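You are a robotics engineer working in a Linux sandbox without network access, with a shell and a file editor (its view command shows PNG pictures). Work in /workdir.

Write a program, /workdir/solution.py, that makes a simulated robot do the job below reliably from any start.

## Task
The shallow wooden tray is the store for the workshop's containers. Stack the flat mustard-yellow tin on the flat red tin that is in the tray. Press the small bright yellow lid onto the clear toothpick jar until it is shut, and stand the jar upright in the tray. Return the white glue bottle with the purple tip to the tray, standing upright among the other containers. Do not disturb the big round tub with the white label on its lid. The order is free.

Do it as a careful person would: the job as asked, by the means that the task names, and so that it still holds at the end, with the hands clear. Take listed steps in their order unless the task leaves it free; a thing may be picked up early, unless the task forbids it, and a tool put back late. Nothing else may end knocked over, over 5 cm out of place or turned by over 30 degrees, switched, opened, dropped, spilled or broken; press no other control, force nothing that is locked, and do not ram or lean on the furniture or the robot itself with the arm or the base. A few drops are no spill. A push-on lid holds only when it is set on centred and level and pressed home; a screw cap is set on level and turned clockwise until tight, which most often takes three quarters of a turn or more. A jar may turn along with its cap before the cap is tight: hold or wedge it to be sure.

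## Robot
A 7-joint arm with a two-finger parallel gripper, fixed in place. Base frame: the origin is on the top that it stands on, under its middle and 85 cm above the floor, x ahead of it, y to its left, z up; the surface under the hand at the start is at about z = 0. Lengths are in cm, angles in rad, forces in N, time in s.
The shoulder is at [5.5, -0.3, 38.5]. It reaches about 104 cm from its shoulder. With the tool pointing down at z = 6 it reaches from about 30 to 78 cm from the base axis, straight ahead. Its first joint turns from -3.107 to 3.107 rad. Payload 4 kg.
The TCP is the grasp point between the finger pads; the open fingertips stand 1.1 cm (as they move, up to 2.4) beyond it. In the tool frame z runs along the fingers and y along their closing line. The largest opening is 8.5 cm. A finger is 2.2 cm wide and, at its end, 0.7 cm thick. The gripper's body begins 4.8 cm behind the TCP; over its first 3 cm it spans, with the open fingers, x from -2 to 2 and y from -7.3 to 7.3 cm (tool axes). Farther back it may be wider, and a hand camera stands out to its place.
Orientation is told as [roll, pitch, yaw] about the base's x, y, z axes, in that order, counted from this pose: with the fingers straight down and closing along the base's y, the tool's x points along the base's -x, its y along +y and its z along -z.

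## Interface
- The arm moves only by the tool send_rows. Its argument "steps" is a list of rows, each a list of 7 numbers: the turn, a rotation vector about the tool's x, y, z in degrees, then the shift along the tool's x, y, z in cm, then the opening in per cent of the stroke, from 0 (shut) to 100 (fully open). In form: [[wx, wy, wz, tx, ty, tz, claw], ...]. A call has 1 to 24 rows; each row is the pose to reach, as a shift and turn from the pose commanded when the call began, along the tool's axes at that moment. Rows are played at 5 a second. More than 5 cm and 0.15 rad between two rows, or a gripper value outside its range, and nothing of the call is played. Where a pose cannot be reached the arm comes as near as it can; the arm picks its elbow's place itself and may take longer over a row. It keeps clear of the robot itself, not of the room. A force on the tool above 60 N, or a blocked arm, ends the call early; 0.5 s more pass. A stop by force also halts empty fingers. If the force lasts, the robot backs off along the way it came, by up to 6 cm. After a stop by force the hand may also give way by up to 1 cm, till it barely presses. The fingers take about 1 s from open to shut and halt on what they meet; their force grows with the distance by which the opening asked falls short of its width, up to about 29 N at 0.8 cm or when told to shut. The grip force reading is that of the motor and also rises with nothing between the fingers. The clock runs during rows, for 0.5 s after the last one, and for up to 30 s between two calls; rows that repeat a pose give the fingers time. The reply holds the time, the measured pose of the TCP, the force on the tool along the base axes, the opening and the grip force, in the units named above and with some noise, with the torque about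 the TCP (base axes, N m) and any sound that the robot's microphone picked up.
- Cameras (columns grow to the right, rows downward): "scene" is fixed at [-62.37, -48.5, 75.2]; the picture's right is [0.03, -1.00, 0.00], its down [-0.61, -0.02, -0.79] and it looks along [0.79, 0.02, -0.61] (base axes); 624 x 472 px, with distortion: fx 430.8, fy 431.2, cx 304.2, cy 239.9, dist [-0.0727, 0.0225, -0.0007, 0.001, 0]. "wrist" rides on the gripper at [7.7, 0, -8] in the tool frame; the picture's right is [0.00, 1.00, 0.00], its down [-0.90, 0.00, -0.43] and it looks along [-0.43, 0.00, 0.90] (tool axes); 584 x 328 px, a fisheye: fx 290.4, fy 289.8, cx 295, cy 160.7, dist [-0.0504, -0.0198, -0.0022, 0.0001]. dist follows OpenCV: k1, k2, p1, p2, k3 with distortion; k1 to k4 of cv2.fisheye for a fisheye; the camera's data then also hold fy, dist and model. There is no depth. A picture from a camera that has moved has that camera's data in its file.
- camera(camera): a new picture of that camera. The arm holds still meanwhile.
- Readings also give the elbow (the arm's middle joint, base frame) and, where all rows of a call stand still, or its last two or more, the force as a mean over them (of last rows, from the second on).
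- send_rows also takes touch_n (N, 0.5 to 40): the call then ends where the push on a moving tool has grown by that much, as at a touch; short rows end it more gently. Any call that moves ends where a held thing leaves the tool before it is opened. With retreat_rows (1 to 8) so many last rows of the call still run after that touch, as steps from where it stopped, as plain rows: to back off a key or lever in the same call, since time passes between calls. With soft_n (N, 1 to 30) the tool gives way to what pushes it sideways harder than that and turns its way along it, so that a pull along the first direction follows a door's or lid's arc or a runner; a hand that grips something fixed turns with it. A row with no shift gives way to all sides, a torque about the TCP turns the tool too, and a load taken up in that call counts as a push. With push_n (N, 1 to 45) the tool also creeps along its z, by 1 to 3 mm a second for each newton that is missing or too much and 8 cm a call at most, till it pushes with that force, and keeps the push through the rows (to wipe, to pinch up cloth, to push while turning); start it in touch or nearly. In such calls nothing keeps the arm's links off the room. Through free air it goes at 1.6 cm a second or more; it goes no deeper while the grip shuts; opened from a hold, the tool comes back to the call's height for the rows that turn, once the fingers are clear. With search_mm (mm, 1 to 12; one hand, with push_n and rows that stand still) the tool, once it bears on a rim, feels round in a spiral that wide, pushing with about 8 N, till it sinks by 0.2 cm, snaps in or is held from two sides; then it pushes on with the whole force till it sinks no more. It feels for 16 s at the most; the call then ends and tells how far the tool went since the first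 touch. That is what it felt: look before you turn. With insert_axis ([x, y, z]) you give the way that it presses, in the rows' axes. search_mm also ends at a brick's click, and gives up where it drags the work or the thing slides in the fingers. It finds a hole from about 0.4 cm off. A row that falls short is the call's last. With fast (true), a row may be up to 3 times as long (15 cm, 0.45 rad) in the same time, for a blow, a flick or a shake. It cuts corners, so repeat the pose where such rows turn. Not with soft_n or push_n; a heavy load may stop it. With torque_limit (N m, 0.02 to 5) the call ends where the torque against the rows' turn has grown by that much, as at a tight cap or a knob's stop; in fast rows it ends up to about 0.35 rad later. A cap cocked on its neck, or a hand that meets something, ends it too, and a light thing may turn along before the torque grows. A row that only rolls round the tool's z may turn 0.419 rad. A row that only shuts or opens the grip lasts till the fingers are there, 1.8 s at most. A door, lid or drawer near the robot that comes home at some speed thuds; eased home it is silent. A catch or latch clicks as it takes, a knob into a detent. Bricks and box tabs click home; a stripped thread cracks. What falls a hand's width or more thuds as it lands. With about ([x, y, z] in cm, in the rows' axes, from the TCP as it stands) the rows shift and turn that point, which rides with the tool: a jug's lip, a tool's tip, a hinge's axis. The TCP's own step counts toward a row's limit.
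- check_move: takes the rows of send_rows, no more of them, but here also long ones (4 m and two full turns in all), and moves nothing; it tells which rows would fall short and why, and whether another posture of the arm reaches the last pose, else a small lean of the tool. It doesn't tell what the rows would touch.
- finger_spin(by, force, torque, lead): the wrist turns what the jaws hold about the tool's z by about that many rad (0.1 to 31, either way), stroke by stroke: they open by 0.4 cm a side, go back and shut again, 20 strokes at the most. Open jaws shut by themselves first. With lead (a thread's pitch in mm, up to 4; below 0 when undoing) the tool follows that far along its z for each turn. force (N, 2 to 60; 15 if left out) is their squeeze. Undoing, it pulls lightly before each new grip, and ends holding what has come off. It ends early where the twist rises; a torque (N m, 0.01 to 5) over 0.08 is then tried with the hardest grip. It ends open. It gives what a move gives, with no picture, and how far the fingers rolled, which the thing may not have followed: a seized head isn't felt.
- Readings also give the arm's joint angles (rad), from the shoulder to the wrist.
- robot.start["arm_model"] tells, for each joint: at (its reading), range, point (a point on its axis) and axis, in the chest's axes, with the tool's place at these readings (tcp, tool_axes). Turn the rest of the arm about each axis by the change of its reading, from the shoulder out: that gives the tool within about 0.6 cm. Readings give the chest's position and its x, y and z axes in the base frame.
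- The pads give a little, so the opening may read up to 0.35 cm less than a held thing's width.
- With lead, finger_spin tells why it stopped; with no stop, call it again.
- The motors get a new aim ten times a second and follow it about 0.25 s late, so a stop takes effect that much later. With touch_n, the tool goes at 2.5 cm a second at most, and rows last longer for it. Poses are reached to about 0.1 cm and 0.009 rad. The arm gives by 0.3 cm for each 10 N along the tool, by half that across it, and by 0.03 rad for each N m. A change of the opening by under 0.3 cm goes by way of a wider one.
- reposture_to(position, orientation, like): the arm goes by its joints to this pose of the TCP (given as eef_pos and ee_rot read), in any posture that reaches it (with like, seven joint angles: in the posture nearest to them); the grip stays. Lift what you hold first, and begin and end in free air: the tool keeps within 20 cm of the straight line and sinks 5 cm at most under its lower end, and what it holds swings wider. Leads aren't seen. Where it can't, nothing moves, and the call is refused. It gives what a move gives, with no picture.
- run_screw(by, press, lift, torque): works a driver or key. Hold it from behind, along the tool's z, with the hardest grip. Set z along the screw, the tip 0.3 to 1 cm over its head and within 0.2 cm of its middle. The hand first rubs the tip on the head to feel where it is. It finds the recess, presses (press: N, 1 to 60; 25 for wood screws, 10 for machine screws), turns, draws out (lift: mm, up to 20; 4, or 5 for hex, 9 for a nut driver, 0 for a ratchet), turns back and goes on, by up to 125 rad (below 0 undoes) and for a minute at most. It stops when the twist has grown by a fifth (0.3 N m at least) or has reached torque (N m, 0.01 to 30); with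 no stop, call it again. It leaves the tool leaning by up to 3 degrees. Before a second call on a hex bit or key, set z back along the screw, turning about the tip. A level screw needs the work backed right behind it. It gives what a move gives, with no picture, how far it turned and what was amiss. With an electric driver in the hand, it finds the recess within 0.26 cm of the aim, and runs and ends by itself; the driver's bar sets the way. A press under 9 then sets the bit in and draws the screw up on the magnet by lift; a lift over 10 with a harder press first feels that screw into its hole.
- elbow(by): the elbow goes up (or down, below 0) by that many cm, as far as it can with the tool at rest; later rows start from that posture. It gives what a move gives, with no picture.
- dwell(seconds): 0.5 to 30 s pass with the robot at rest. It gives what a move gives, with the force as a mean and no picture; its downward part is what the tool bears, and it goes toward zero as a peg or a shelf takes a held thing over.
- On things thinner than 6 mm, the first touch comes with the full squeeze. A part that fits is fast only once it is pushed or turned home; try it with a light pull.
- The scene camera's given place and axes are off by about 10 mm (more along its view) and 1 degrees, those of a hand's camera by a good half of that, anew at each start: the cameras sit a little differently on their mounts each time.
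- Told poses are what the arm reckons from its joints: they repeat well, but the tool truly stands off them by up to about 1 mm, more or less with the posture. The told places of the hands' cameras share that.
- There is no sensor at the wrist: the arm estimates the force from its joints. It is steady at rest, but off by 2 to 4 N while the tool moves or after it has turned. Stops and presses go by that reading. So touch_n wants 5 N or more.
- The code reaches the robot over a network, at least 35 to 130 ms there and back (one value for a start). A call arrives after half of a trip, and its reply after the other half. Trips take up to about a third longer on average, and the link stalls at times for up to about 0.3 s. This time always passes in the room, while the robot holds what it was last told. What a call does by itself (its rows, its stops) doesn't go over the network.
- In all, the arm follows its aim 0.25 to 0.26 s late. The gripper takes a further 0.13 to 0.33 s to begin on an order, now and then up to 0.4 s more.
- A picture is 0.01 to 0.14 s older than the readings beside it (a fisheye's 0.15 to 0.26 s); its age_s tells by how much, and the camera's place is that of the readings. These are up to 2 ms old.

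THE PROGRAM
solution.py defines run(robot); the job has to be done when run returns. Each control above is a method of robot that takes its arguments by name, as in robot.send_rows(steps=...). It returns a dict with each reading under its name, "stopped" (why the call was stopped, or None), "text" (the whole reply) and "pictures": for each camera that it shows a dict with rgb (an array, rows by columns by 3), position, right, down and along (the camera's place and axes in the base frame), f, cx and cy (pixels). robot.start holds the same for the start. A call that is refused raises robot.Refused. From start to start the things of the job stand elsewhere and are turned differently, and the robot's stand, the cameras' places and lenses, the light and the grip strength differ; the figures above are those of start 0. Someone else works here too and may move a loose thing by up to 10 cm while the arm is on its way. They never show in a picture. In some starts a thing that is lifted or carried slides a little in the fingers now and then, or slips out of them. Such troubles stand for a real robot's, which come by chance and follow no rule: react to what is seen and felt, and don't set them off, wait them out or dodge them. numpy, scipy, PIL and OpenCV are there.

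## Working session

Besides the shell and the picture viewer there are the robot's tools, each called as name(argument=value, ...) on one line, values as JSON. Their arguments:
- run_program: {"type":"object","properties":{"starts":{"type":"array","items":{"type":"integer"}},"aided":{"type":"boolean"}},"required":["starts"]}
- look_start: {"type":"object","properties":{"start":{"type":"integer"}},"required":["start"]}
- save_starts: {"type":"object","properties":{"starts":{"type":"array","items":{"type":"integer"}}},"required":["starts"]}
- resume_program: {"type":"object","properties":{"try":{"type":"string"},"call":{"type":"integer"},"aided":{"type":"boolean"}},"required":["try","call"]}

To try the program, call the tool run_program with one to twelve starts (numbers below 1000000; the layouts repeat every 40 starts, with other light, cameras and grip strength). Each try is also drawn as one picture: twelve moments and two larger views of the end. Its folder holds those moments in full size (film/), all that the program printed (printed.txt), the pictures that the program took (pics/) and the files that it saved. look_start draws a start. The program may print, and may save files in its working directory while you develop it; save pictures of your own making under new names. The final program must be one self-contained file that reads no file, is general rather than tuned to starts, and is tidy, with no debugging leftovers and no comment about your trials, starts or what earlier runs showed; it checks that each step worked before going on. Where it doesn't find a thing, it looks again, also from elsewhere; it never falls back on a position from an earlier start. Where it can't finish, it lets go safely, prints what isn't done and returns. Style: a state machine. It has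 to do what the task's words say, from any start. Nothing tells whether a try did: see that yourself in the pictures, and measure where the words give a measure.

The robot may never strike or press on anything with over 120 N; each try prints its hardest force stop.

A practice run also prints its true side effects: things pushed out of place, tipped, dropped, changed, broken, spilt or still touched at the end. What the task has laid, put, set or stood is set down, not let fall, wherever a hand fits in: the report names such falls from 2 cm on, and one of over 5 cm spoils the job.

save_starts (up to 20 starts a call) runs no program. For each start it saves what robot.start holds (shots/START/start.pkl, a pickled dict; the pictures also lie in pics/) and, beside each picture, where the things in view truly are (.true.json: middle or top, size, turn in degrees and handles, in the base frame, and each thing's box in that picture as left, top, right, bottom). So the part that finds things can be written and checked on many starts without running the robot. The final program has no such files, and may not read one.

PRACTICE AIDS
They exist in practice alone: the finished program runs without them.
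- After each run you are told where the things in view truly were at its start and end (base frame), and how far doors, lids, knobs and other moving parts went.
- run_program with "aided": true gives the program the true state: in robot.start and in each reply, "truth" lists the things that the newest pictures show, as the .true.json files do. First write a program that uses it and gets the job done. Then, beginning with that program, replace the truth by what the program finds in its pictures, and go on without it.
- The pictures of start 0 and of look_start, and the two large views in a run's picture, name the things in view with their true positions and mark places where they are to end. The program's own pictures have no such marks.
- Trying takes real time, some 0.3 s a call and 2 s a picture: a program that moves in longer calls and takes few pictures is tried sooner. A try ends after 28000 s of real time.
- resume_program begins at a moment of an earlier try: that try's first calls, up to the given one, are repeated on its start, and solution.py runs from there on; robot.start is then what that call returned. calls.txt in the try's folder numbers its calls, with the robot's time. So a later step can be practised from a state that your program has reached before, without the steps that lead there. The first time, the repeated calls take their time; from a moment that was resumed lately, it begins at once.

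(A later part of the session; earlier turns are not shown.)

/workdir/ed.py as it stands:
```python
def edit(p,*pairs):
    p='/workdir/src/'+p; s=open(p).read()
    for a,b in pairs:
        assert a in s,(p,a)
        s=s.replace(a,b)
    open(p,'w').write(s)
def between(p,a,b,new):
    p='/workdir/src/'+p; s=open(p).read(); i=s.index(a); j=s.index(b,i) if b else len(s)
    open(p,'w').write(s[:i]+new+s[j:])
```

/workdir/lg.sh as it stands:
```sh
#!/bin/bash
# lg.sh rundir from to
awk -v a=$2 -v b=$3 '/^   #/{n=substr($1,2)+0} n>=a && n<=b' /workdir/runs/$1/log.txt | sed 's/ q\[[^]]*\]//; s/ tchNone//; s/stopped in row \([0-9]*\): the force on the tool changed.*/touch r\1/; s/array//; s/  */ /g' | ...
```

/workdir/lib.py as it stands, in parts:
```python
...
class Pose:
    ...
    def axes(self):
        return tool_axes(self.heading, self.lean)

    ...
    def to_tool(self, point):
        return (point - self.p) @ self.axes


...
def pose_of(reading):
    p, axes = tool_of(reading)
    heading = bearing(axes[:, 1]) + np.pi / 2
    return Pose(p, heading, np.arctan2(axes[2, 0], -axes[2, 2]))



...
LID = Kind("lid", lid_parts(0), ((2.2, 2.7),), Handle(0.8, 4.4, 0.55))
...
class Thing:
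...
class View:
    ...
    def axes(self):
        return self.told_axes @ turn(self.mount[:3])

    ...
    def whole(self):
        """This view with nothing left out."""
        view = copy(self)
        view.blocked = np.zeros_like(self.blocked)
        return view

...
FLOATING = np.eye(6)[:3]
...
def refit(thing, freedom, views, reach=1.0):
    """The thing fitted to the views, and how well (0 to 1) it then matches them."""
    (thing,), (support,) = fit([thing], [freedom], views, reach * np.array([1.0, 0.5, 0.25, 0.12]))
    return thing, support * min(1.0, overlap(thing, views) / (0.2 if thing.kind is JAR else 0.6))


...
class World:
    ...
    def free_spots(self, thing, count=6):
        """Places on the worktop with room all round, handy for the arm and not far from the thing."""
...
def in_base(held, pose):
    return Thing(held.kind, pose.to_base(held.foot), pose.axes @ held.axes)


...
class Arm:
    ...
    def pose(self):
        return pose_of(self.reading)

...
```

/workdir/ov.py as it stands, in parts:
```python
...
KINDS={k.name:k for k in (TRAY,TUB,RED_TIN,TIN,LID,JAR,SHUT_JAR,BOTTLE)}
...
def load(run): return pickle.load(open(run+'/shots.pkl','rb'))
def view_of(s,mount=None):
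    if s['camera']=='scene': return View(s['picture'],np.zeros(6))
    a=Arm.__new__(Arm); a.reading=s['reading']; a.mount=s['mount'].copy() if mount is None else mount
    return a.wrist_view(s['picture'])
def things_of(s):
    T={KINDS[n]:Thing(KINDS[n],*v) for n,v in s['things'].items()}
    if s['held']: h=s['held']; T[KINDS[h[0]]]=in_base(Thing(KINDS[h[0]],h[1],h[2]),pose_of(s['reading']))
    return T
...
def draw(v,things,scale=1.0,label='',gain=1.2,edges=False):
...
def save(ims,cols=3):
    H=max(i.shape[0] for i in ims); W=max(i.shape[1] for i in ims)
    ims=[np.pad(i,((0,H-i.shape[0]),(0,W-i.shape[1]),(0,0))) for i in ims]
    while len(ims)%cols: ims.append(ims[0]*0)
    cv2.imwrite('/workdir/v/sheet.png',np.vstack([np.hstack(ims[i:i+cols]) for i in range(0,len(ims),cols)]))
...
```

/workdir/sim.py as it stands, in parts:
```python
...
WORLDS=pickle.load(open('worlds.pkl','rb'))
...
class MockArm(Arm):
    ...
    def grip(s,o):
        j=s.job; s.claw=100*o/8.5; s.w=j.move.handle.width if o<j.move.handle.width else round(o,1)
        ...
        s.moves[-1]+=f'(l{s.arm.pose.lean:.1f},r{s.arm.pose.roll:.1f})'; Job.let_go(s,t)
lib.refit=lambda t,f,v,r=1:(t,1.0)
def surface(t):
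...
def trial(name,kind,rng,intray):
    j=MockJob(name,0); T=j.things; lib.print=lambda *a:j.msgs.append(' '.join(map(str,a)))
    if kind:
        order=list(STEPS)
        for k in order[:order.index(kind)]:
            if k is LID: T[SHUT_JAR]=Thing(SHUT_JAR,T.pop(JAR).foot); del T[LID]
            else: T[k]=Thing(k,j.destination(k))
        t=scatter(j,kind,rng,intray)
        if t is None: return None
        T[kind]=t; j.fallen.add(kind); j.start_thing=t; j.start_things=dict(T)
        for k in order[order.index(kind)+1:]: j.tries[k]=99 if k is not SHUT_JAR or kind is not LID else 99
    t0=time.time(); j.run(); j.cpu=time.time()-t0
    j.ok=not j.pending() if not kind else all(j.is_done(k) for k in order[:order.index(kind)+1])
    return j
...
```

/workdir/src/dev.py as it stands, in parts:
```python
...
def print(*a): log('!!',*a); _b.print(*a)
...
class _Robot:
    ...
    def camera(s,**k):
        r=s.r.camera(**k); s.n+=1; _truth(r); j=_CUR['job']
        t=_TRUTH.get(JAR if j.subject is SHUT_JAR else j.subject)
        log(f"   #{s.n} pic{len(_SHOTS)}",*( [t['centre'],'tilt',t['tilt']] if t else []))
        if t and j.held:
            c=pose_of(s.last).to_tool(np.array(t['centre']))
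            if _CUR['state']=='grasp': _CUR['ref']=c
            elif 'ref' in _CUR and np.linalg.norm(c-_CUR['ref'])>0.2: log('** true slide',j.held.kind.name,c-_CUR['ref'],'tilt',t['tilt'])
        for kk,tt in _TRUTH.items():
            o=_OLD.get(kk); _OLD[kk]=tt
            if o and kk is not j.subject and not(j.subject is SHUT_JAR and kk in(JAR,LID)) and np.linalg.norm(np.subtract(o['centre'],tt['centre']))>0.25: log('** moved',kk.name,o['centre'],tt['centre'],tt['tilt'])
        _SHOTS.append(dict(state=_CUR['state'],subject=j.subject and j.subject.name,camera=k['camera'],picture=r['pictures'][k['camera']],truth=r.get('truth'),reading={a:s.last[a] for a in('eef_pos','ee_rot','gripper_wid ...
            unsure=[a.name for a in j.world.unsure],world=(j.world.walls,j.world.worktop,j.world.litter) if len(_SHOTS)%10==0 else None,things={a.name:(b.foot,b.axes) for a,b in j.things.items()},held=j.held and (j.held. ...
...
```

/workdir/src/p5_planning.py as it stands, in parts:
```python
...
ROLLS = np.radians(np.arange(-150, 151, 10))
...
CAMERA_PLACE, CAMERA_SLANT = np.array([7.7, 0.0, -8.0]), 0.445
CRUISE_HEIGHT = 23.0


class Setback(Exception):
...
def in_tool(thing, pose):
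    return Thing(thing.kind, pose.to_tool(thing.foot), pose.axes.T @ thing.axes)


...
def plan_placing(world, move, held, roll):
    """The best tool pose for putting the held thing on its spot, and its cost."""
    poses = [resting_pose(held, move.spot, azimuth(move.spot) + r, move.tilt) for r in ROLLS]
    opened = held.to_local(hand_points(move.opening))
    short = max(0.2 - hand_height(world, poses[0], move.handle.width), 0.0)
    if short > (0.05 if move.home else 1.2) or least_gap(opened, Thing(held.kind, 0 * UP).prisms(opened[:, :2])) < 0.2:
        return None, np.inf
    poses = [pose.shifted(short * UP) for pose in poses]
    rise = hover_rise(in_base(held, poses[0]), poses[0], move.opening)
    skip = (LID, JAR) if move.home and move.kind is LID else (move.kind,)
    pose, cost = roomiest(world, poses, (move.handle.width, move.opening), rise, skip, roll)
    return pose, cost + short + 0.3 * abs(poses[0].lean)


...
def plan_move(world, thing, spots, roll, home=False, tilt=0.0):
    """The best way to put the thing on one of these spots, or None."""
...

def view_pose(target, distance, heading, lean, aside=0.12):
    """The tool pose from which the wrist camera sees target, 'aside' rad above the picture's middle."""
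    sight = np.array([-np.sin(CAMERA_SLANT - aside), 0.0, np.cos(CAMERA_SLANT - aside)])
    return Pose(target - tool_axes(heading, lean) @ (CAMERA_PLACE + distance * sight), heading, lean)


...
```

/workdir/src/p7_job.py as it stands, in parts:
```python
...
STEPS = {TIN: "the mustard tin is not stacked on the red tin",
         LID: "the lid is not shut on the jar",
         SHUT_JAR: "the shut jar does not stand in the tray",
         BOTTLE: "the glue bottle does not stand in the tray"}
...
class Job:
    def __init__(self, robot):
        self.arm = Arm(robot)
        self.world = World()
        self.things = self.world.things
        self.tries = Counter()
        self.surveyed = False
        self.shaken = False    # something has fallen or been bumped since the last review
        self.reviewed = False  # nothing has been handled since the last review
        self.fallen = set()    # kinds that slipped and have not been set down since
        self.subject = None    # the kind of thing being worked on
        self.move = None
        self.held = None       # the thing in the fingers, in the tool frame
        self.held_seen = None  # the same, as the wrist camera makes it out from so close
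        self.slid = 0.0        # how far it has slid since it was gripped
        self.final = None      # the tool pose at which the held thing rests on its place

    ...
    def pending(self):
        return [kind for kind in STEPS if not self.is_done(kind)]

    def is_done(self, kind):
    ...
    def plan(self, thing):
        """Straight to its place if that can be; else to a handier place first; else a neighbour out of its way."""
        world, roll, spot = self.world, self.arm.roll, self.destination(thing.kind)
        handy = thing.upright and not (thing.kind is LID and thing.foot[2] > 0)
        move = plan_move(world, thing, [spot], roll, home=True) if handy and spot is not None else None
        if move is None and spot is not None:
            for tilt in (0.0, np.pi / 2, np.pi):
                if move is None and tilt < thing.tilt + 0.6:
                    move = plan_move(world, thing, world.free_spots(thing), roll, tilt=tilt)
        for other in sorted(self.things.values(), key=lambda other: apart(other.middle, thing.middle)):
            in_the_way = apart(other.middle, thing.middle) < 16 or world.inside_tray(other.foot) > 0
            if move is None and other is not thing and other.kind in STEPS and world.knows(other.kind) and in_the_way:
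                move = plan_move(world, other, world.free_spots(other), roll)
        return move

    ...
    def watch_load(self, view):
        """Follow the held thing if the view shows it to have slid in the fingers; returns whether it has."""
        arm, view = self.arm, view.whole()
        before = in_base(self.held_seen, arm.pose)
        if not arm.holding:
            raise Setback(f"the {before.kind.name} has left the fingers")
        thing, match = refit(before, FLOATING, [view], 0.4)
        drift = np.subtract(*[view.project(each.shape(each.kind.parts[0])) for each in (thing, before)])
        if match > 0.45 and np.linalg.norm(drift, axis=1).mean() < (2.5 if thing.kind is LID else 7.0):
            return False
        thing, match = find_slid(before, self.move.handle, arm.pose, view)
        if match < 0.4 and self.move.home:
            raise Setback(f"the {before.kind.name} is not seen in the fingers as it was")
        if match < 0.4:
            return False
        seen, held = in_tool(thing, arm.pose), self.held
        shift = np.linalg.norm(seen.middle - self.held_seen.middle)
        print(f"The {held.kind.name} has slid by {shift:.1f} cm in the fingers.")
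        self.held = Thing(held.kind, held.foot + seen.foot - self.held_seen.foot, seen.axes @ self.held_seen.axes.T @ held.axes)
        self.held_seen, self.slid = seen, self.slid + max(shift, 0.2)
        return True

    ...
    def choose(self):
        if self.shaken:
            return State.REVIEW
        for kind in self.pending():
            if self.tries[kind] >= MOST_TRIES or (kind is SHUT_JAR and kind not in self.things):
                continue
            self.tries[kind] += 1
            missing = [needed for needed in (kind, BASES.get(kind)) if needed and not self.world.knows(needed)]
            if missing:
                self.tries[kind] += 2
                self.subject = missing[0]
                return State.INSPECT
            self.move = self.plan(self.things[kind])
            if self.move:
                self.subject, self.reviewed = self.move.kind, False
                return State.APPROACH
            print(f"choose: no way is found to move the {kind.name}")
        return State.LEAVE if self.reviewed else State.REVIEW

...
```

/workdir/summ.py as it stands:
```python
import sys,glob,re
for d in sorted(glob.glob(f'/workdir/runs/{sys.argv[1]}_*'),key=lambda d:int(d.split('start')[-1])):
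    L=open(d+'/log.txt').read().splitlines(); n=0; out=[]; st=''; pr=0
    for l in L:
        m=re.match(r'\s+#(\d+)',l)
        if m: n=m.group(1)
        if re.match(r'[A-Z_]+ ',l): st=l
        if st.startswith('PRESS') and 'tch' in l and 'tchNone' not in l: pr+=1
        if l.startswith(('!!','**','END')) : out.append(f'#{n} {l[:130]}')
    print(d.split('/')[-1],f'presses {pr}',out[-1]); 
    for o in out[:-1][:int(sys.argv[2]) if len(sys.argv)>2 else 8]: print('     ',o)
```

run_program(starts=[73,60,80,55], aided=true)

```text
start 73: the program ran to its end; ended at 268 s after 154 calls; force stops 0; side effects: none; picture: runs/018_start73/film.png
truly, at the start (base frame, cm): wax tin middle [19.8, -19.8, 1.2], turned -45.0 degrees; stain tin middle [42.1, -22.3, 1.6], turned -45.0 degrees; toothpick jar middle [31.1, -8.5, 3.5], turned -45.0 degrees; parts tray top [40.3, -30.4, 0.4], turned -45.0 degrees; glue bottle middle [48.2, -66.5, 8.8], turned 130.0 degrees; wood filler tub middle [34.0, -33.2, 4.8], turned -45.0 degrees; lid middle [34.0, -33.2, 9.2], turned -45.0 degrees; wax tin lid middle [19.8, -19.8, 2.2], turned -45.0 degrees; parts tray middle [40.3, -30.4, 2.0], turned -45.0 degrees
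truly, at the end (base frame, cm): wax tin middle [42.2, -22.2, 4.2], turned -41.0 degrees; stain tin middle [42.1, -22.3, 1.6], turned -45.0 degrees; toothpick jar middle [43.7, -34.6, 3.9], turned 27.0 degrees; parts tray top [40.3, -30.4, 0.4], turned -45.0 degrees; glue bottle middle [47.8, -28.7, 9.1], turned 155.0 degrees; wood filler tub middle [34.0, -33.2, 4.8], turned -45.0 degrees; toothpick jar lid middle [43.7, -34.6, 7.9], turned 39.0 degrees; lid middle [34.0, -33.2, 9.2], turned -45.0 degrees; wax tin lid middle [42.2, -22.2, 5.1], turned -41.0 degrees; stain tin lid middle [42.1, -22.3, 2.5], turned -45.0 degrees; parts tray middle [40.3, -30.4, 2.0], turned -45.0 degrees
truly, parts that move: left low cupboard door turns from 0 (shut) to 108 (open) degrees: 0 at the start, 0 to 0 on the way, 0 at the end
The bottle has slid by 2.2 cm in the fingers.
carry: the bottle needs a fresh grip

start 60: the program ran to its end; ended at 405 s after 249 calls; force stops 0; side effects: none; picture: runs/018_start60/film.png
truly, at the start (base frame, cm): wax tin middle [19.8, -19.8, 1.2], turned -45.0 degrees; stain tin middle [42.1, -22.3, 1.6], turned -45.0 degrees; toothpick jar middle [31.1, -8.5, 3.5], turned -45.0 degrees; glue bottle middle [54.3, -65.7, 8.8], turned -161.0 degrees; wood filler tub middle [34.0, -33.2, 4.8], turned -45.0 degrees; lid middle [34.0, -33.2, 9.2], turned -45.0 degrees; parts tray middle [40.3, -30.4, 2.0], turned -45.0 degrees; stain tin lid middle [42.1, -22.3, 2.5], turned -45.0 degrees; wax tin lid middle [19.8, -19.8, 2.2], turned -45.0 degrees; toothpick middle [31.9, -9.7, 3.5], turned 97.0 degrees; toothpick middle [31.1, -9.7, 3.5], turned -45.0 degrees; toothpick middle [31.3, -9.6, 3.6], turned 81.0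 degrees; toothpick middle [30.4, -9.6, 3.5], turned -168.0 degrees; toothpick middle [32.2, -9.3, 3.6], turned -138.0 degrees; toothpick middle [31.1, -9.3, 3.6], turned 65.0 degrees; toothpick middle [30.8, -9.3, 3.5], turned -77.0 degrees
truly, at the end (base frame, cm): wax tin middle [42.1, -22.3, 4.2], turned -41.0 degrees; stain tin middle [42.1, -22.3, 1.6], turned -45.0 degrees; toothpick jar middle [43.4, -34.6, 3.9], turned 21.0 degrees; parts tray top [40.3, -30.4, 0.4], turned -45.0 degrees; glue bottle middle [47.4, -29.0, 9.1], turned -142.0 degrees; wood filler tub middle [34.0, -33.2, 4.8], turned -45.0 degrees; lid middle [34.0, -33.2, 9.2], turned -45.0 degrees; toothpick jar lid middle [43.4, -34.6, 7.9], turned 46.0 degrees; wax tin lid middle [42.1, -22.3, 5.1], turned -41.0 degrees; stain tin lid middle [42.1, -22.3, 2.5], turned -45.0 degrees; parts tray middle [40.3, -30.4, 2.0], turned -45.0 degrees
truly, parts that move: left low cupboard door turns from 0 (shut) to 108 (open) degrees: 0 at the start, 0 to 0 on the way, 0 at the end
The lid has slid by 0.4 cm in the fingers.
carry: the lid needs a fresh grip
The lid has slid by 0.1 cm in the fingers.
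grasp: stopped in row 6: the held thing left the tool; the commanded pose is now the measured one

start 80: the program ran to its end; ended at 231 s after 130 calls; force stops 0; side effects: none; picture: runs/018_start80/film.png
truly, at the start (base frame, cm): wax tin middle [5.0, -28.0, 1.2], turned -90.0 degrees; stain tin middle [19.0, -45.5, 1.6], turned -90.0 degrees; toothpick jar middle [21.0, -28.0, 3.5], turned -90.0 degrees; parts tray top [12.0, -50.0, 0.4], turned -90.0 degrees; glue bottle middle [11.2, -94.8, 8.8], turned -56.0 degrees; wood filler tub middle [5.5, -47.5, 4.8], turned -90.0 degrees; stain tin lid middle [19.0, -45.5, 2.5], turned -90.0 degrees; lid middle [5.5, -47.5, 9.2], turned -90.0 degrees; wax tin lid middle [5.0, -28.0, 2.2], turned -90.0 degrees; parts tray middle [12.0, -50.0, 2.0], turned -90.0 degrees
truly, at the end (base frame, cm): wax tin middle [19.0, -45.7, 4.2], turned -32.0 degrees; stain tin middle [19.0, -45.5, 1.6], turned -90.0 degrees; toothpick jar middle [11.4, -55.3, 3.9], turned -22.0 degrees; parts tray top [12.0, -50.0, 0.4], turned -90.0 degrees; glue bottle middle [18.2, -54.0, 9.1], turned -46.0 degrees; wood filler tub middle [5.5, -47.5, 4.8], turned -90.0 degrees; lid middle [5.5, -47.5, 9.2], turned -90.0 degrees; toothpick jar lid middle [11.4, -55.3, 7.9], turned -6.0 degrees; wax tin lid middle [19.0, -45.7, 5.1], turned -32.0 degrees; parts tray middle [12.0, -50.0, 2.0], turned -90.0 degrees; stain tin lid middle [19.0, -45.5, 2.5], turned -90.0 degrees
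truly, parts that move: left low cupboard door turns from 0 (shut) to 108 (open) degrees: 0 at the start, 0 to 0 on the way, 0 at the end

start 55: the program ran to its end; ended at 444 s after 265 calls; force stops 0; side effects: none; picture: runs/018_start55/film.png
truly, at the start (base frame, cm): wax tin middle [5.0, -28.0, 1.2], turned -90.0 degrees; toothpick jar middle [21.0, -28.0, 3.5], turned -90.0 degrees; parts tray top [12.0, -50.0, 0.4], turned -90.0 degrees; glue bottle middle [4.5, -74.5, 8.8], turned -42.0 degrees; wood filler tub middle [5.5, -47.5, 4.8], turned -90.0 degrees; lid middle [5.5, -47.5, 9.2], turned -90.0 degrees; stain tin lid middle [19.0, -45.5, 2.5], turned -90.0 degrees; parts tray middle [12.0, -50.0, 2.0], turned -90.0 degrees; wax tin lid middle [5.0, -28.0, 2.2], turned -90.0 degrees; toothpick jar lid middle [22.0, -73.0, 1.4], turned -90.0 degrees
truly, at the end (base frame, cm): wax tin middle [19.0, -45.7, 4.2], turned -145.0 degrees; stain tin middle [19.0, -45.5, 1.6], turned -90.0 degrees; toothpick jar middle [11.5, -55.0, 3.9], turned -72.0 degrees; glue bottle middle [18.3, -54.2, 9.1], turned -28.0 degrees; wood filler tub middle [5.5, -47.5, 4.8], turned -90.0 degrees; lid middle [5.5, -47.5, 9.2], turned -90.0 degrees; toothpick jar lid middle [11.5, -55.0, 7.9], turned -63.0 degrees; wax tin lid middle [19.0, -45.7, 5.1], turned -145.0 degrees; parts tray middle [12.0, -50.0, 2.0], turned -90.0 degrees; stain tin lid middle [19.0, -45.5, 2.5], turned -90.0 degrees
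truly, parts that move: left low cupboard door turns from 0 (shut) to 108 (open) degrees: 0 at the start, 0 to 0 on the way, 0 at the end
grasp: stopped in row 6: the held thing left the tool; the commanded pose is now the measured one
carry: stopped in row 11: the held thing left the tool; the commanded pose is now the measured one
The lid has slid by 0.8 cm in the fingers.
carry: the lid needs a fresh grip
The lid has slid by 0.3 cm in the fingers.
The lid has slid by 0.1 cm in the fingers.
The lid has slid by 0.2 cm in the fingers.
carry: the lid needs a fresh grip
The lid has slid by 0.2 cm in the fingers.
carry: the lid needs a fresh grip
```

```bash
cd /workdir && python summ.py 018 14; cat /tmp/a.txt /tmp/b.txt; grep -c ELBOW runs/018*/log.txt
```

```text
018_start55 presses 3 #265 END [] 19 s cpu 444 s
      #27 !! grasp: stopped in row 6: the held thing left the tool; the commanded pose is now the measured one
      #80 !! carry: stopped in row 11: the held thing left the tool; the commanded pose is now the measured one
      #110 !! The lid has slid by 0.8 cm in the fingers.
      #110 !! carry: the lid needs a fresh grip
      #114 !! The lid has slid by 0.3 cm in the fingers.
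      #116 !! The lid has slid by 0.1 cm in the fingers.
      #142 !! The lid has slid by 0.2 cm in the fingers.
      #142 !! carry: the lid needs a fresh grip
      #168 !! The lid has slid by 0.2 cm in the fingers.
      #168 !! carry: the lid needs a fresh grip
018_start60 presses 2 #249 END [] 18 s cpu 405 s
      #62 !! The lid has slid by 0.4 cm in the fingers.
      #62 !! carry: the lid needs a fresh grip
      #64 !! The lid has slid by 0.1 cm in the fingers.
      #148 !! grasp: stopped in row 6: the held thing left the tool; the commanded pose is now the measured one
018_start73 presses 3 #154 END [] 11 s cpu 268 s
      #111 !! The bottle has slid by 2.2 cm in the fingers.
      #111 !! carry: the bottle needs a fresh grip
018_start80 presses 3 #130 END [] 9 s cpu 231 s
1 2 FAIL [ 6. -5.] tilt0.5 az39 {'choose: no way is found to move the mustard t': 2}
3 40 FAIL [ 6. -3.] tilt0.5 az93 {'choose: no way is found to move the mustard t': 2}
4 41 FAIL [ 3. -2.] tilt0.5 az58 {'choose: no way is found to move the mustard t': 2}
['tin', 'in'] 13 / 16 cpu [1.1 1.7] moves 1.1
['tin', 'out'] 16 / 16 cpu [2.  5.2] moves 1.4
2 5 FAIL [ 8. 12.] tilt3.1 az-42 tin:h2,l0.0,r-0.7>0(l0.0,r-0.7) tin:h2,l0.0,r0.0>H(l0.0,r-0.7) tin:h2,l0.0,r-0.7>0(l0.0,r-0.7) tin:h2,l0.0,r0.0>H(l0.0,r-0.7) {}
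4 41 FAIL [20.  1.] tilt3.1 az4 lid:h1,l1.2,r-0.5>2(l-0.4,r-0.3) lid:h1,l0.9,r-0.4>0(l-0.7,r-0.3) lid:h1,l0.0,r-2.1>0(l0.0,r-2.1) lid:h1,l0.0,r-2.1>0(l0.0,r-2.1) {}
5 43 FAIL [15. 16.] tilt1.6 az74 lid:h1,l0.3,r-1.8>2(l0.3,r0.0) lid:h1,l0.2,r0.0>2(l0.2,r0.0) lid:h1,l0.2,r0.0>2(l0.2,r0.0) lid:h1,l0.2,r0.0>2(l0.2,r0.0) {}
6 44 FAIL [22.  7.] tilt1.6 az42 lid:h1,l0.0,r-2.4>2(l0.0,r-2.1) lid:h1,l0.0,r-2.1>2(l0.0,r-2.1) lid:h1,l0.0,r-2.1>2(l0.0,r-2.1) lid:h1,l0.0,r-2.1>2(l0.0,r-2.1) {}
7 47 FAIL [-3. 19.] tilt3.1 az-108 lid:h1,l-0.9,r-2.0>2(l0.7,r0.0) lid:h1,l0.0,r0.0>2(l0.0,r0.0) lid:h1,l0.0,r0.0>2(l0.0,r0.0) lid:h1,l0.0,r-0.0>2(l0.0,r0.0) {}
10 50 FAIL [  4. -19.] tilt1.6 az-62 lid:h1,l0.0,r-1.1>2(l-0.0,r0.0) lid:h1,l0.0,r0.0>2(l0.0,r0.0) lid:h1,l0.0,r0.0>2(l0.0,r0.0) lid:h1,l0.0,r0.0>2(l0.0,r0.0) {}
11 51 FAIL [-9. 22.] tilt1.6 az27 lid:h1,l-0.4,r0.5>0(l1.2,r-0.4) lid:h1,l0.0,r-0.3>0(l0.0,r-0.3) lid:h1,l0.0,r-0.3>0(l0.0,r-0.3) lid:h1,l0.0,r-0.3>0(l0.0,r-0.3) {}
['lid', 'out'] 9 / 16 cpu [ 8.4 82.1] moves 7.6
6 44 FAIL [22.  7.] tilt1.6 az42 jar:h4,l0.0,r-2.4>2(l0.0,r-2.1) jar:h4,l0.0,r-2.1>2(l0.0,r-2.1) jar:h4,l0.0,r-2.1>2(l0.0,r-2.1) jar:h4,l0.0,r-2.1>2(l0.0,r-2.1) {}
['jar', 'out'] 15 / 16 cpu [ 3.9 17.8] moves 2.8
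15 56 FAIL [10. -2.] tilt1.6 az91 tin:h2,l0.0,r-0.5>0(l0.0,r-0.5) tin:h2,l0.0,r0.0>H(l0.0,r-0.5) tin:h2,l0.0,r-0.5>0(l0.0,r-0.5) tin:h2,l0.0,r0.0>H(l0.0,r-0.5) {}
['bottle', 'in'] 6 / 7 cpu [ 9.3 57.1] moves 5.7
['bottle', 'out'] 16 / 16 cpu [2.4 3.9] moves 2.1
runs/018_start55/log.txt:0
runs/018_start60/log.txt:1
runs/018_start73/log.txt:1
runs/018_start80/log.txt:0
```

```bash
cd /workdir && ./lg.sh 018_start55 98 172 | grep -v "rec " | head -120
```

```text
 #98 t164 n6 p[ 29.01 -62.01 7.78] l0.00 r0.01 F[2.4, -0.5, 0.5] w6.59 f0 
 #99 pic38 [30.8, -66.5, 1.4] tilt 0
 #100 t166 n6 p[ 30.78 -66.64 5.98] l-0.00 r-0.00 F[1.1, -1.1, -0.1] w6.59 f0 
 #101 pic39 [30.8, -66.5, 1.4] tilt 0
 #102 t168 n3 p[ 30.78 -66.64 5.98] l-0.00 r-0.00 F[0.9, -1.2, 0.1] w6.59 f0 
 #103 t170 n7 tch8.0 p[ 30.79 -66.72 2.51] l-0.00 r-0.00 F[-0.8, 0.5, 2.9] w6.59 f0 
 = lid [ 30.78 -66.68 0. ] tilt0.00 err[-0.02 -0.18]
GRASP lid
 #104 pic40 [30.8, -66.5, 1.4] tilt 0
 #105 t172 n3 p[ 30.79 -66.71 2.53] l-0.00 r0.01 F[-0.7, 0.4, 2.7] w4.29 f38 
 #107 pic41 [30.7, -66.6, 1.4] tilt 0
 #108 t175 n6 p[ 30.82 -66.71 4.51] l-0.00 r0.01 F[-0.8, 0.4, 0.2] w4.29 f36 
CARRY lid
 #109 t178 n14 p[ 31.7 -51.42 4.49] l-0.00 r0.01 F[-0.1, 0.4, -1.4] w4.29 f36 
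 #110 pic42 [31.6, -51.3, 4.1] tilt 0
!! The lid has slid by 0.8 cm in the fingers.
!! carry: the lid needs a fresh grip
RECOVER lid
CARRY lid
 #111 t182 n12 p[ 31.6 -51.48 4.22] l-0.00 r-0.69 F[0.3, 2.4, 0.5] w4.29 f36 
 #112 pic43 [31.6, -51.3, 3.8] tilt 0
 #113 t185 n12 p[ 31.54 -51.56 4.3 ] l-0.01 r-1.47 F[-1.6, 1.6, 0.1] w4.29 f36 
 #114 pic44 [31.7, -51.5, 3.9] tilt 0
!! The lid has slid by 0.3 cm in the fingers.
 = jar [ 20.94 -27.73 0. ] tilt0.00 err[-0.06 0.27]
CARRY lid
 #115 t189 n12 p[ 31.46 -51.42 4.46] l0.01 r-2.09 F[-2.9, 1.3, -1.5] w4.29 f36 
 #116 pic45 [31.6, -51.4, 4.0] tilt 1
!! The lid has slid by 0.1 cm in the fingers.
 = jar [ 20.94 -27.73 0. ] tilt0.00 err[-0.06 0.27]
CARRY lid
 #117 t192 n5 p[ 31.46 -51.35 4.45] l-0.01 r-2.10 F[-2.5, 1.7, -1.1] w4.29 f36 
 #118 pic46 [31.6, -51.3, 4.1] tilt 1
 = jar [ 20.94 -27.73 0. ] tilt0.00 err[-0.06 0.27]
SET_DOWN lid
 #119 t194 n7 tch6.0 p[ 31.54 -51.31 2.45] l-0.01 r-2.10 F[0.1, -0.7, 1.9] w4.29 f36 
 #120 t196 n3 p[ 31.54 -51.31 2.45] l-0.01 r-2.10 F[0.1, -0.7, 1.6] w6.59 f0 
 #121 t197 n5 p[ 31.55 -51.28 5.95] l-0.01 r-2.10 F[0.1, -1.1, 1.4] w6.59 f0 
INSPECT lid
 #122 t201 n16 p[ 31.57 -51.48 16.69] l0.00 r-1.20 F[1.4, 0.1, 0.7] w6.59 f0 
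 #123 pic47 [31.2, -51.4, 1.4] tilt 0
 #124 t205 n18 p[ 31.09 -50.22 12.96] l-0.00 r-0.10 F[3.0, -1.5, 2.7] w6.59 f0 
 #125 pic48 [31.2, -51.4, 1.4] tilt 0
 = lid [ 31.12 -51.5 0. ] tilt0.00 err[-0.08 -0.1 ]
CHOOSE lid
 move lid h0.8 w4.4 o6.6 l0.0 r-2.09 -> [ 20.94 -27.73 7. ] tilt0.0 homeTrue
APPROACH lid
 #126 t207 n3 p[ 31.1 -50.22 12.97] l-0.00 r-0.10 F[2.8, -1.4, 2.9] w6.59 f0 
 #127 t212 n24 p[ 31.17 -51.35 22.99] l0.00 r-1.93 F[1.7, -0.1, 0.8] w6.59 f0 
 #128 t214 n5 p[ 31.19 -51.48 16.68] l0.00 r-2.10 F[0.4, -0.2, 2.3] w6.59 f0 
 #129 pic49 [31.2, -51.4, 1.4] tilt 0
 #130 t216 n6 p[ 36.09 -51.85 7.72] l0.00 r-2.17 F[0.7, -0.4, 1.9] w6.59 f0 
 #131 pic50 [31.2, -51.4, 1.4] tilt 0
 #132 t218 n6 p[ 31.04 -51.6 6.01] l0.00 r-2.09 F[1.1, -0.3, 1.6] w6.59 f0 
 #133 pic51 [31.2, -51.4, 1.4] tilt 0
 #134 t219 n3 p[ 31.04 -51.6 6.01] l0.00 r-2.09 F[1.3, -0.3, 1.5] w6.59 f0 
 #135 t221 n8 tch8.0 p[ 30.99 -51.53 2.47] l0.00 r-2.09 F[-0.1, -0.7, 1.5] w6.59 f0 
 = lid [ 31.02 -51.54 0. ] tilt0.00 err[-0.18 -0.14]
GRASP lid
 #136 pic52 [31.2, -51.4, 1.4] tilt 0
 #137 t223 n3 p[ 31. -51.53 2.49] l0.00 r-2.09 F[-0.4, -1.2, 1.6] w4.29 f37 
 #139 pic53 [31.2, -51.5, 1.4] tilt 0
 #140 t226 n6 p[ 31. -51.51 4.5 ] l0.00 r-2.09 F[-0.3, -0.2, -2.2] w4.29 f37 
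CARRY lid
 #141 t229 n11 p[ 31.9 -40.54 4.44] l0.00 r-1.48 F[0.4, 0.0, -0.4] w4.29 f37 
 #142 pic54 [32.1, -40.4, 3.3] tilt 0
!! The lid has slid by 0.2 cm in the fingers.
!! carry: the lid needs a fresh grip
RECOVER lid
CARRY lid
 #143 t232 n8 p[ 31.89 -40.53 4.62] l0.01 r-1.74 F[-0.1, -0.3, 0.0] w4.29 f37 
 #144 pic55 [32.1, -40.4, 3.5] tilt 0
 = jar [ 20.94 -27.73 0. ] tilt0.00 err[-0.06 0.27]
SET_DOWN lid
 #145 t235 n9 tch6.0 p[ 31.86 -40.54 2.52] l0.01 r-1.74 F[-0.2, -0.2, 0.8] w4.29 f37 
 #146 t236 n3 p[ 31.87 -40.54 2.52] l0.01 r-1.75 F[0.0, -0.2, 0.3] w6.59 f0 
 #147 t238 n5 p[ 31.9 -40.53 6.02] l0.01 r-1.75 F[0.1, -0.1, -0.8] w6.59 f0 
INSPECT lid
 #148 t241 n11 p[ 31.92 -40.52 16.72] l0.00 r-1.20 F[0.7, 0.3, 1.1] w6.59 f0 
 #149 pic56 [32.1, -40.4, 1.4] tilt 0
 #150 t245 n18 p[ 31.24 -39.37 12.88] l0.00 r-0.10 F[0.3, 0.0, 0.1] w6.59 f0 
 #151 pic57 [32.1, -40.4, 1.4] tilt 0
 = lid [ 31.97 -40.54 0. ] tilt0.00 err[-0.13 -0.14]
CHOOSE lid
 move lid h0.8 w4.4 o6.6 l0.0 r-1.75 -> [ 20.94 -27.73 7. ] tilt0.0 homeTrue
APPROACH lid
 #152 t247 n3 p[ 31.24 -39.37 12.91] l0.00 r-0.10 F[0.1, -0.3, -0.2] w6.59 f0 
 #153 t252 n24 p[ 31.97 -40.51 16.67] l0.00 r-1.74 F[-0.4, 1.5, 1.1] w6.59 f0 
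 #154 t253 n1 p[ 31.98 -40.51 16.7 ] l-0.00 r-1.74 F[-0.7, 1.5, 0.6] w6.59 f0 
 #155 pic58 [32.1, -40.4, 1.4] tilt 0
 #156 t255 n6 p[ 31.92 -40.52 5.97] l-0.00 r-1.74 F[-0.9, 0.3, 0.0] w6.59 f0 
 #157 pic59 [32.1, -40.4, 1.4] tilt 0
 #158 t256 n3 p[ 32.04 -40.53 5.99] l-0.00 r-1.74 F[-1.0, 0.3, 0.1] w6.59 f0 
 #159 t258 n7 tch8.0 p[ 32.01 -40.55 2.53] l-0.00 r-1.75 F[0.6, -0.8, 0.4] w6.59 f0 
 = lid [ 32. -40.51 0. ] tilt0.00 err[-0.1 -0.11]
GRASP lid
 #160 pic60 [32.1, -40.4, 1.4] tilt 0
 #161 t260 n3 p[ 32.02 -40.56 2.55] l-0.00 r-1.75 F[0.3, -0.6, 0.2] w4.29 f37 
 #163 pic61 [32.1, -40.5, 1.4] tilt 0
 #164 t263 n6 p[ 32.01 -40.56 4.6 ] l-0.00 r-1.75 F[-0.5, 0.1, -1.1] w4.29 f37 
CARRY lid
 #165 t266 n12 p[ 35.06 -32.59 4.53] l0.00 r-1.40 F[0.6, 0.0, -0.4] w4.29 f37 
 #166 pic62 [35.1, -32.5, 3.4] tilt 0
 #167 t270 n12 p[ 30.69 -24.21 5.26] l-0.00 r-0.64 F[1.8, -2.0, -0.9] w4.29 f37 
 #168 pic63 [30.7, -24.1, 4.1] tilt 0
!! The lid has slid by 0.2 cm in the fingers.
!! carry: the lid needs a fresh grip
RECOVER lid
CARRY lid
 #169 t273 n10 p[ 32.03 -31.94 4.49] l-0.01 r-0.35 F[1.9, -0.7, -2.2] w4.29 f37 
 #170 pic64 [32.0, -31.8, 3.3] tilt 1
 = jar [ 20.94 -27.73 0. ] tilt0.00 err[-0.06 0.27]
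SET_DOWN lid
 #171 t276 n8 tch6.0 p[ 32.04 -32.03 2.56] l-0.01 r-0.35 F[1.1, 0.5, 2.8] w4.29 f37 touch r8
 #172 t278 n3 p[ 32.04 -32.03 2.56] l-0.01 r-0.35 F[1.1, 0.7, 2.3] w6.59 f0 
```

```bash
cd /workdir && cat ov.py; ./lg.sh 018_start60 52 150 | grep -v "^ #" | head -70
```

```text
"""overlay tool: python ov.py rundir idx... (draws believed things and held thing)"""
import sys,pickle
from lib import *
np.set_printoptions(precision=2,suppress=True,linewidth=200)
KINDS={k.name:k for k in (TRAY,TUB,RED_TIN,TIN,LID,JAR,SHUT_JAR,BOTTLE)}
NAMES={'parts tray':TRAY,'wood filler tub':TUB,'stain tin':RED_TIN,'wax tin':TIN,'toothpick jar':JAR,'toothpick jar lid':LID,'glue bottle':BOTTLE}
def load(run): return pickle.load(open(run+'/shots.pkl','rb'))
def view_of(s,mount=None):
    if s['camera']=='scene': return View(s['picture'],np.zeros(6))
    a=Arm.__new__(Arm); a.reading=s['reading']; a.mount=s['mount'].copy() if mount is None else mount
    return a.wrist_view(s['picture'])
def things_of(s):
    T={KINDS[n]:Thing(KINDS[n],*v) for n,v in s['things'].items()}
    if s['held']: h=s['held']; T[KINDS[h[0]]]=in_base(Thing(KINDS[h[0]],h[1],h[2]),pose_of(s['reading']))
    return T
def truth_of(s): return {NAMES[t['name']]:t for t in s['truth'] or [] if 'centre' in t and t['name'] in NAMES}
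def draw(v,things,scale=1.0,label='',gain=1.2,edges=False):
    im=cv2.resize(np.uint8(np.clip(v.rgb[:,:,::-1]*255*gain,0,255)),None,fx=scale,fy=scale,interpolation=cv2.INTER_CUBIC)
    for c in cv2.findContours(v.blocked,cv2.RETR_LIST,cv2.CHAIN_APPROX_NONE)[0]: cv2.polylines(im,[np.int32(c*scale)],True,(255,100,0),1)
    for t in things:
        if not v.shows(v.project(t.mark),-60)[0] and t.kind is not TRAY and np.linalg.norm(t.mark-v.origin)>20: continue
        for p in t.kind.parts:
            for q in v.silhouette(t.shape(p)): cv2.circle(im,tuple(np.int32(np.round((q+.5)*scale-.5))),1,(0,255,0) if p.colour else (255,255,0),-1)
            if edges and p.colour:
                for q in find_edges(v,t,p,0.4).pixels: cv2.circle(im,tuple(np.int32(np.round((q+.5)*scale-.5))),1,(0,0,255),-1)
    cv2.putText(im,label,(5,18),0,0.6,(0,0,255),2); return im
def save(ims,cols=3):
    H=max(i.shape[0] for i in ims); W=max(i.shape[1] for i in ims)
    ims=[np.pad(i,((0,H-i.shape[0]),(0,W-i.shape[1]),(0,0))) for i in ims]
    while len(ims)%cols: ims.append(ims[0]*0)
    cv2.imwrite('/workdir/v/sheet.png',np.vstack([np.hstack(ims[i:i+cols]) for i in range(0,len(ims),cols)]))
if __name__=='__main__':
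    S=load(sys.argv[1]); idx=list(map(int,sys.argv[2:])); sc=1.5 if len(idx)<=4 else 1.0
    save([draw(view_of(S[i]),things_of(S[i]).values(),sc,f"{i} {S[i]['state']} {S[i]['subject']}") for i in idx],2 if len(idx)<=4 else 3)
CARRY lid
!! The lid has slid by 0.4 cm in the fingers.
!! carry: the lid needs a fresh grip
RECOVER lid
CARRY lid
!! The lid has slid by 0.1 cm in the fingers.
 = jar [31.32 -8.31 0. ] tilt0.00 err[0.22 0.19]
CARRY lid
 = jar [31.32 -8.31 0. ] tilt0.00 err[0.22 0.19]
SET_DOWN lid
INSPECT lid
 rec lid 2 (([48.3 , -6.58, 0. ]), 0.0, 0.99)
 = lid [48.3 -6.58 0. ] tilt0.00 err[ 0.1 -0.08]
CHOOSE lid
 move lid h0.8 w4.4 o6.6 l0.0 r-0.35 -> [48.36 -6.46 0. ] tilt0.0 homeFalse
APPROACH lid
 rec lid 1 (([48.33, -6.61, 0. ]), 0.0, 1.0)
 rec lid 1 (([48.3 , -6.57, 0. ]), 0.0, 1.0)
 = lid [48.3 -6.57 0. ] tilt0.00 err[ 0.1 -0.07]
GRASP lid
CARRY lid
 = jar [31.32 -8.31 0. ] tilt0.00 err[0.22 0.19]
SET_DOWN lid
INSPECT lid
 rec lid 2 (([48.44, -6.5 , 0. ]), 0.0, 1.0)
 = lid [48.44 -6.5 0. ] tilt0.00 err[ 0.14 -0.1 ]
CHOOSE lid
 move lid h0.8 w4.4 o6.6 l0.0 r-0.35 -> [48.36 -6.46 0. ] tilt0.0 homeFalse
APPROACH lid
 rec lid 1 (([48.43, -6.51, 0. ]), 0.0, 1.0)
 rec lid 1 (([48.37, -6.46, 0. ]), 0.0, 1.0)
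 = lid [48.37 -6.46 0. ] tilt0.00 err[ 0.07 -0.06]
GRASP lid
CARRY lid
 = jar [31.32 -8.31 0. ] tilt0.00 err[0.22 0.19]
SET_DOWN lid
INSPECT lid
 rec lid 2 (([48.45, -6.43, 0. ]), 0.0, 1.0)
 = lid [48.45 -6.43 0. ] tilt0.00 err[ 0.15 -0.03]
CHOOSE lid
 move lid h0.8 w4.4 o6.6 l0.0 r-0.35 -> [48.36 -6.46 0. ] tilt0.0 homeFalse
APPROACH lid
 rec lid 1 (([48.47, -6.42, 0. ]), 0.0, 0.9)
 rec lid 1 (([48.44, -6.42, 0. ]), 0.0, 1.0)
 = lid [48.44 -6.42 0. ] tilt0.00 err[ 0.14 -0.02]
GRASP lid
CARRY lid
 = jar [31.32 -8.31 0. ] tilt0.00 err[0.22 0.19]
SET_DOWN lid
INSPECT lid
 rec lid 2 (([48.34, -6.47, 0. ]), 0.0, 1.0)
 = lid [48.34 -6.47 0. ] tilt0.00 err[ 0.14 -0.07]
CHOOSE lid
 move lid h0.8 w4.4 o6.6 l0.0 r-0.35 -> [48.36 -6.46 0. ] tilt0.0 homeFalse
APPROACH lid
 rec lid 1 (([48.33, -6.49, 0. ]), 0.0, 1.0)
 rec lid 1 (([48.32, -6.46, 0. ]), 0.0, 1.0)
 = lid [48.32 -6.46 0. ] tilt0.00 err[ 0.12 -0.06]
GRASP lid
!! grasp: stopped in row 6: the held thing left the tool; the commanded pose is now the measured one
RECOVER lid
INSPECT lid
```

```bash
cd /workdir && cat > /tmp/h.py <<'E'
import sys; sys.path.insert(0,'/workdir')
from ov import *
S=load(sys.argv[1]); ims=[]
for i in map(int,sys.argv[2:]):
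    s=S[i]; v=view_of(s).whole(); p=pose_of(s['reading'])
    h=s['held']
    if h: t=in_base(Thing(KINDS[h[0]],*h[3]),p)
    else: t=things_of(s)[KINDS[s['subject']]]
    t2,m=refit(t,FLOATING,[v],0.4)
    print(i,m,p.to_tool(t2.foot)-p.to_tool(t.foot))
    im=draw(v,[t],2.0,str(i),edges=True); ims.append(im[250:,330:850])
save(ims,3)
E
python /tmp/h.py runs/018_start55 41 42 44 53 54 63
```

```text
41 0.8 [-0.1   0.14 -0.08]
42 0.7666666666666667 [-0.    0.01 -0.78]
44 0.7666666666666667 [-0.01 -0.18  0.19]
53 1.0 [-0.21 -0.11  0.05]
54 0.8 [0.02 0.12 0.06]
63 0.7666666666666667 [ 0.03  0.16 -0.15]
```

View /workdir/v/sheet.png

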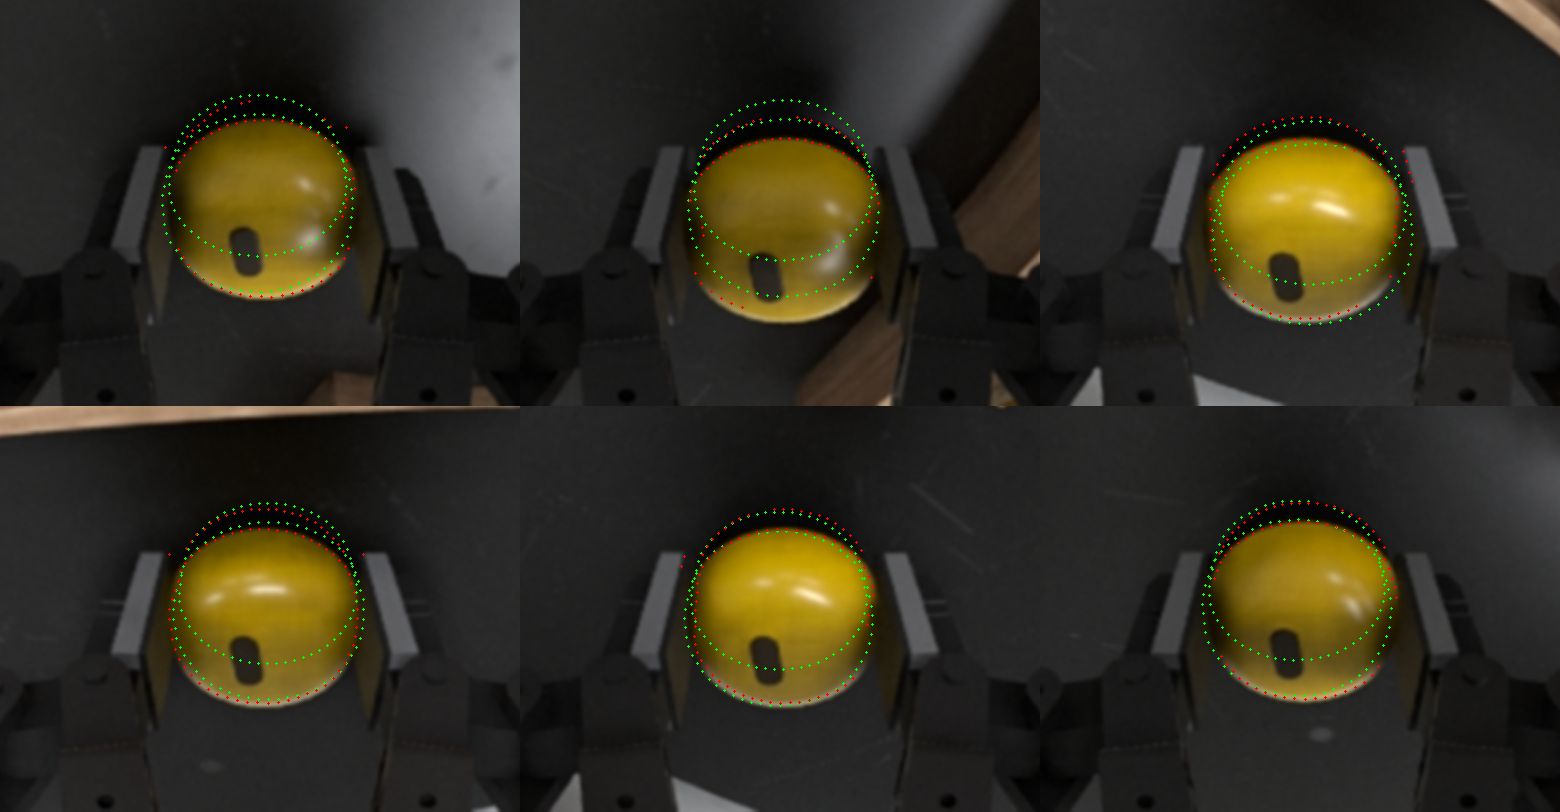

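```bash
cd /workdir && cat /tmp/a.txt /tmp/b.txt | grep -v "^[0-9]" ; python - <<'E'
from ed import *
edit('p5_planning.py',("""def view_pose(target""","""def plan_righting(world, thing, roll):
    \"\"\"A move that stands the thing on a free spot or brings it a quarter turn nearer to that; else one that allows such a move.\"\"\"
    spots, quarters = world.free_spots(thing), round(thing.tilt / QUARTER)
    better = max(quarters - 1, 0) * QUARTER
    move = plan_move(world, thing, spots, roll, tilt=better)
    for spot in spots:
        first = quarters and not move and plan_move(world, thing, [spot], roll, tilt=quarters * QUARTER)
        if first:
            held = in_tool(thing, first.grip)
            laid = in_base(held, plan_placing(world, first, held, first.grip.roll)[0])
            move = plan_move(world, laid, spots, 0.0, tilt=better) and first
    return move


def view_pose(target"""),
("CRUISE_HEIGHT = 23.0\n","CRUISE_HEIGHT = 23.0\nQUARTER = np.pi / 2\n"),
("move.tilt) for r in ROLLS]","move.tilt) for r in ROLLS if not move.tilt or abs(r) < 0.9]"))
between('p7_job.py',"        handy = thing.upright","        for other in sorted(self.things","""        handy = thing.upright and not (thing.kind is LID and thing.foot[2] > 0.2)
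        move = plan_move(world, thing, [spot], roll, home=True) if handy and spot is not None else None
        if move is None and spot is not None:
            move = plan_righting(world, thing, roll)
""")
edit('p7_job.py',("""                move = plan_move(world, other, world.free_spots(other), roll)
""","""                move = other.upright and plan_move(world, other, world.free_spots(other), roll) or None
"""),
("""        return [kind for kind in STEPS if not self.is_done(kind)]""","""        return [kind for kind in self.order if not self.is_done(kind)]"""),
("""        self.tries = Counter()
""","""        self.order = list(STEPS)
        self.tries = Counter()
"""),
("""                self.subject, self.reviewed = self.move.kind, False
""","""                self.subject, self.reviewed = self.move.kind, False
                self.order.sort(key=lambda other: other is not kind)
"""),
("thing, match = refit(before, FLOATING, [view], 0.4)","thing, match = refit(before, np.c_[arm.pose.axes.T[::2], np.zeros((2, 3))], [view], 0.4)"))
edit('dev.py',("""        if t and j.held:
            c=pose_of(s.last).to_tool(np.array(t['centre']))
            if _CUR['state']=='grasp': _CUR['ref']=c
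            elif""","""        if t:
            c=pose_of(s.last).to_tool(np.array(t['centre']))
            if _CUR['state']=='grasp': _CUR['ref']=c
            elif j.held and"""))
E
sed -i 's/order=list(STEPS)$/order=list(STEPS); j.order=list(STEPS)/' sim.py
python build.py src/dev.py; (timeout 500 python sim.py lid out 16 > /tmp/a.txt 2>&1 &) ; timeout 500 python sim.py jar out 16; cat /tmp/a.txt
```

```text
['tin', 'in'] 13 / 16 cpu [1.1 1.7] moves 1.1
['tin', 'out'] 16 / 16 cpu [2.  5.2] moves 1.4
['lid', 'out'] 9 / 16 cpu [ 8.4 82.1] moves 7.6
['jar', 'out'] 15 / 16 cpu [ 3.9 17.8] moves 2.8
['bottle', 'in'] 6 / 7 cpu [ 9.3 57.1] moves 5.7
['bottle', 'out'] 16 / 16 cpu [2.4 3.9] moves 2.1
['jar', 'out'] 16 / 16 cpu [ 3.7 12.1] moves 2.1
```

```bash
cd /workdir && cat /tmp/a.txt; pkill -f sim.py; cat > /tmp/p.py <<'E'
import sys; sys.path.insert(0,'/workdir')
import cProfile,pstats
from sim import *
names=list(WORLDS)
pr=cProfile.Profile(); pr.enable()
lib.MOST_TRIES=2
j=trial(names[1],LID,np.random.default_rng(1),True)
pr.disable(); print(j.ok,j.cpu,j.moves,j.msgs)
pstats.Stats(pr).sort_stats('cumtime').print_stats(22)
E
timeout 400 python /tmp/p.py | cut -c1-150 | grep -v "^$" | head -36
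```

```text
True 1.0518455505371094 ['lid:h1,l0.0,r0.0>0(l0.0,r0.0)', 'lid:h1,l0.0,r-1.0>H(l0.0,r-1.0)'] ['Not done: the shut jar does not stand in the tray.', 'N
         321081 function calls (320405 primitive calls) in 1.052 seconds
   Ordered by: cumulative time
   List reduced from 300 to 22 due to restriction <22>
   ncalls  tottime  percall  cumtime  percall filename:lineno(function)
        1    0.000    0.000    1.055    1.055 /workdir/sim.py:58(trial)
        1    0.000    0.000    1.052    1.052 /workdir/lib.py:1285(run)
     2096    0.008    0.000    0.598    0.000 /workdir/lib.py:747(prisms)
       18    0.008    0.000    0.562    0.031 /workdir/lib.py:904(roomiest)
        4    0.000    0.000    0.538    0.134 /workdir/lib.py:1499(choose)
        2    0.000    0.000    0.537    0.269 /workdir/lib.py:1321(plan)
        2    0.001    0.000    0.535    0.267 /workdir/lib.py:970(plan_move)
      160    0.126    0.001    0.508    0.003 /workdir/lib.py:811(least_gap)
      156    0.000    0.000    0.507    0.003 /workdir/lib.py:759(room)
        1    0.000    0.000    0.409    0.409 /workdir/lib.py:994(plan_righting)
     2300    0.126    0.000    0.381    0.000 /workdir/lib.py:326(prisms)
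        2    0.000    0.000    0.362    0.181 /workdir/lib.py:1575(carry)
    10222    0.333    0.000    0.333    0.000 {method 'reduce' of 'numpy.ufunc' objects}
       15    0.001    0.000    0.329    0.022 /workdir/lib.py:1075(plan_route)
2900/2234    0.001    0.000    0.287    0.000 {built-in method builtins.min}
       46    0.002    0.000    0.273    0.006 /workdir/lib.py:1087(<genexpr>)
       31    0.002    0.000    0.264    0.009 /workdir/lib.py:1057(raised)
       33    0.014    0.000    0.240    0.007 /workdir/lib.py:762(lift_needed)
      654    0.028    0.000    0.165    0.000 /workdir/lib.py:738(inside_tray)
     2197    0.014    0.000    0.140    0.000 /workdir/lib.py:119(reach_margin)
        9    0.000    0.000    0.134    0.015 /workdir/lib.py:1346(look_at)
```

```bash
cd /workdir && sed -i 's/^lib.refit=/lib.MOST_TRIES=6\nlib.refit=/' sim.py && (for a in "lid out" "lid in" "jar in" "bottle in"; do timeout 1500 python -u sim.py $a 14; done > /tmp/a.txt 2>&1 &) ; echo ok
```

```text
ok
```

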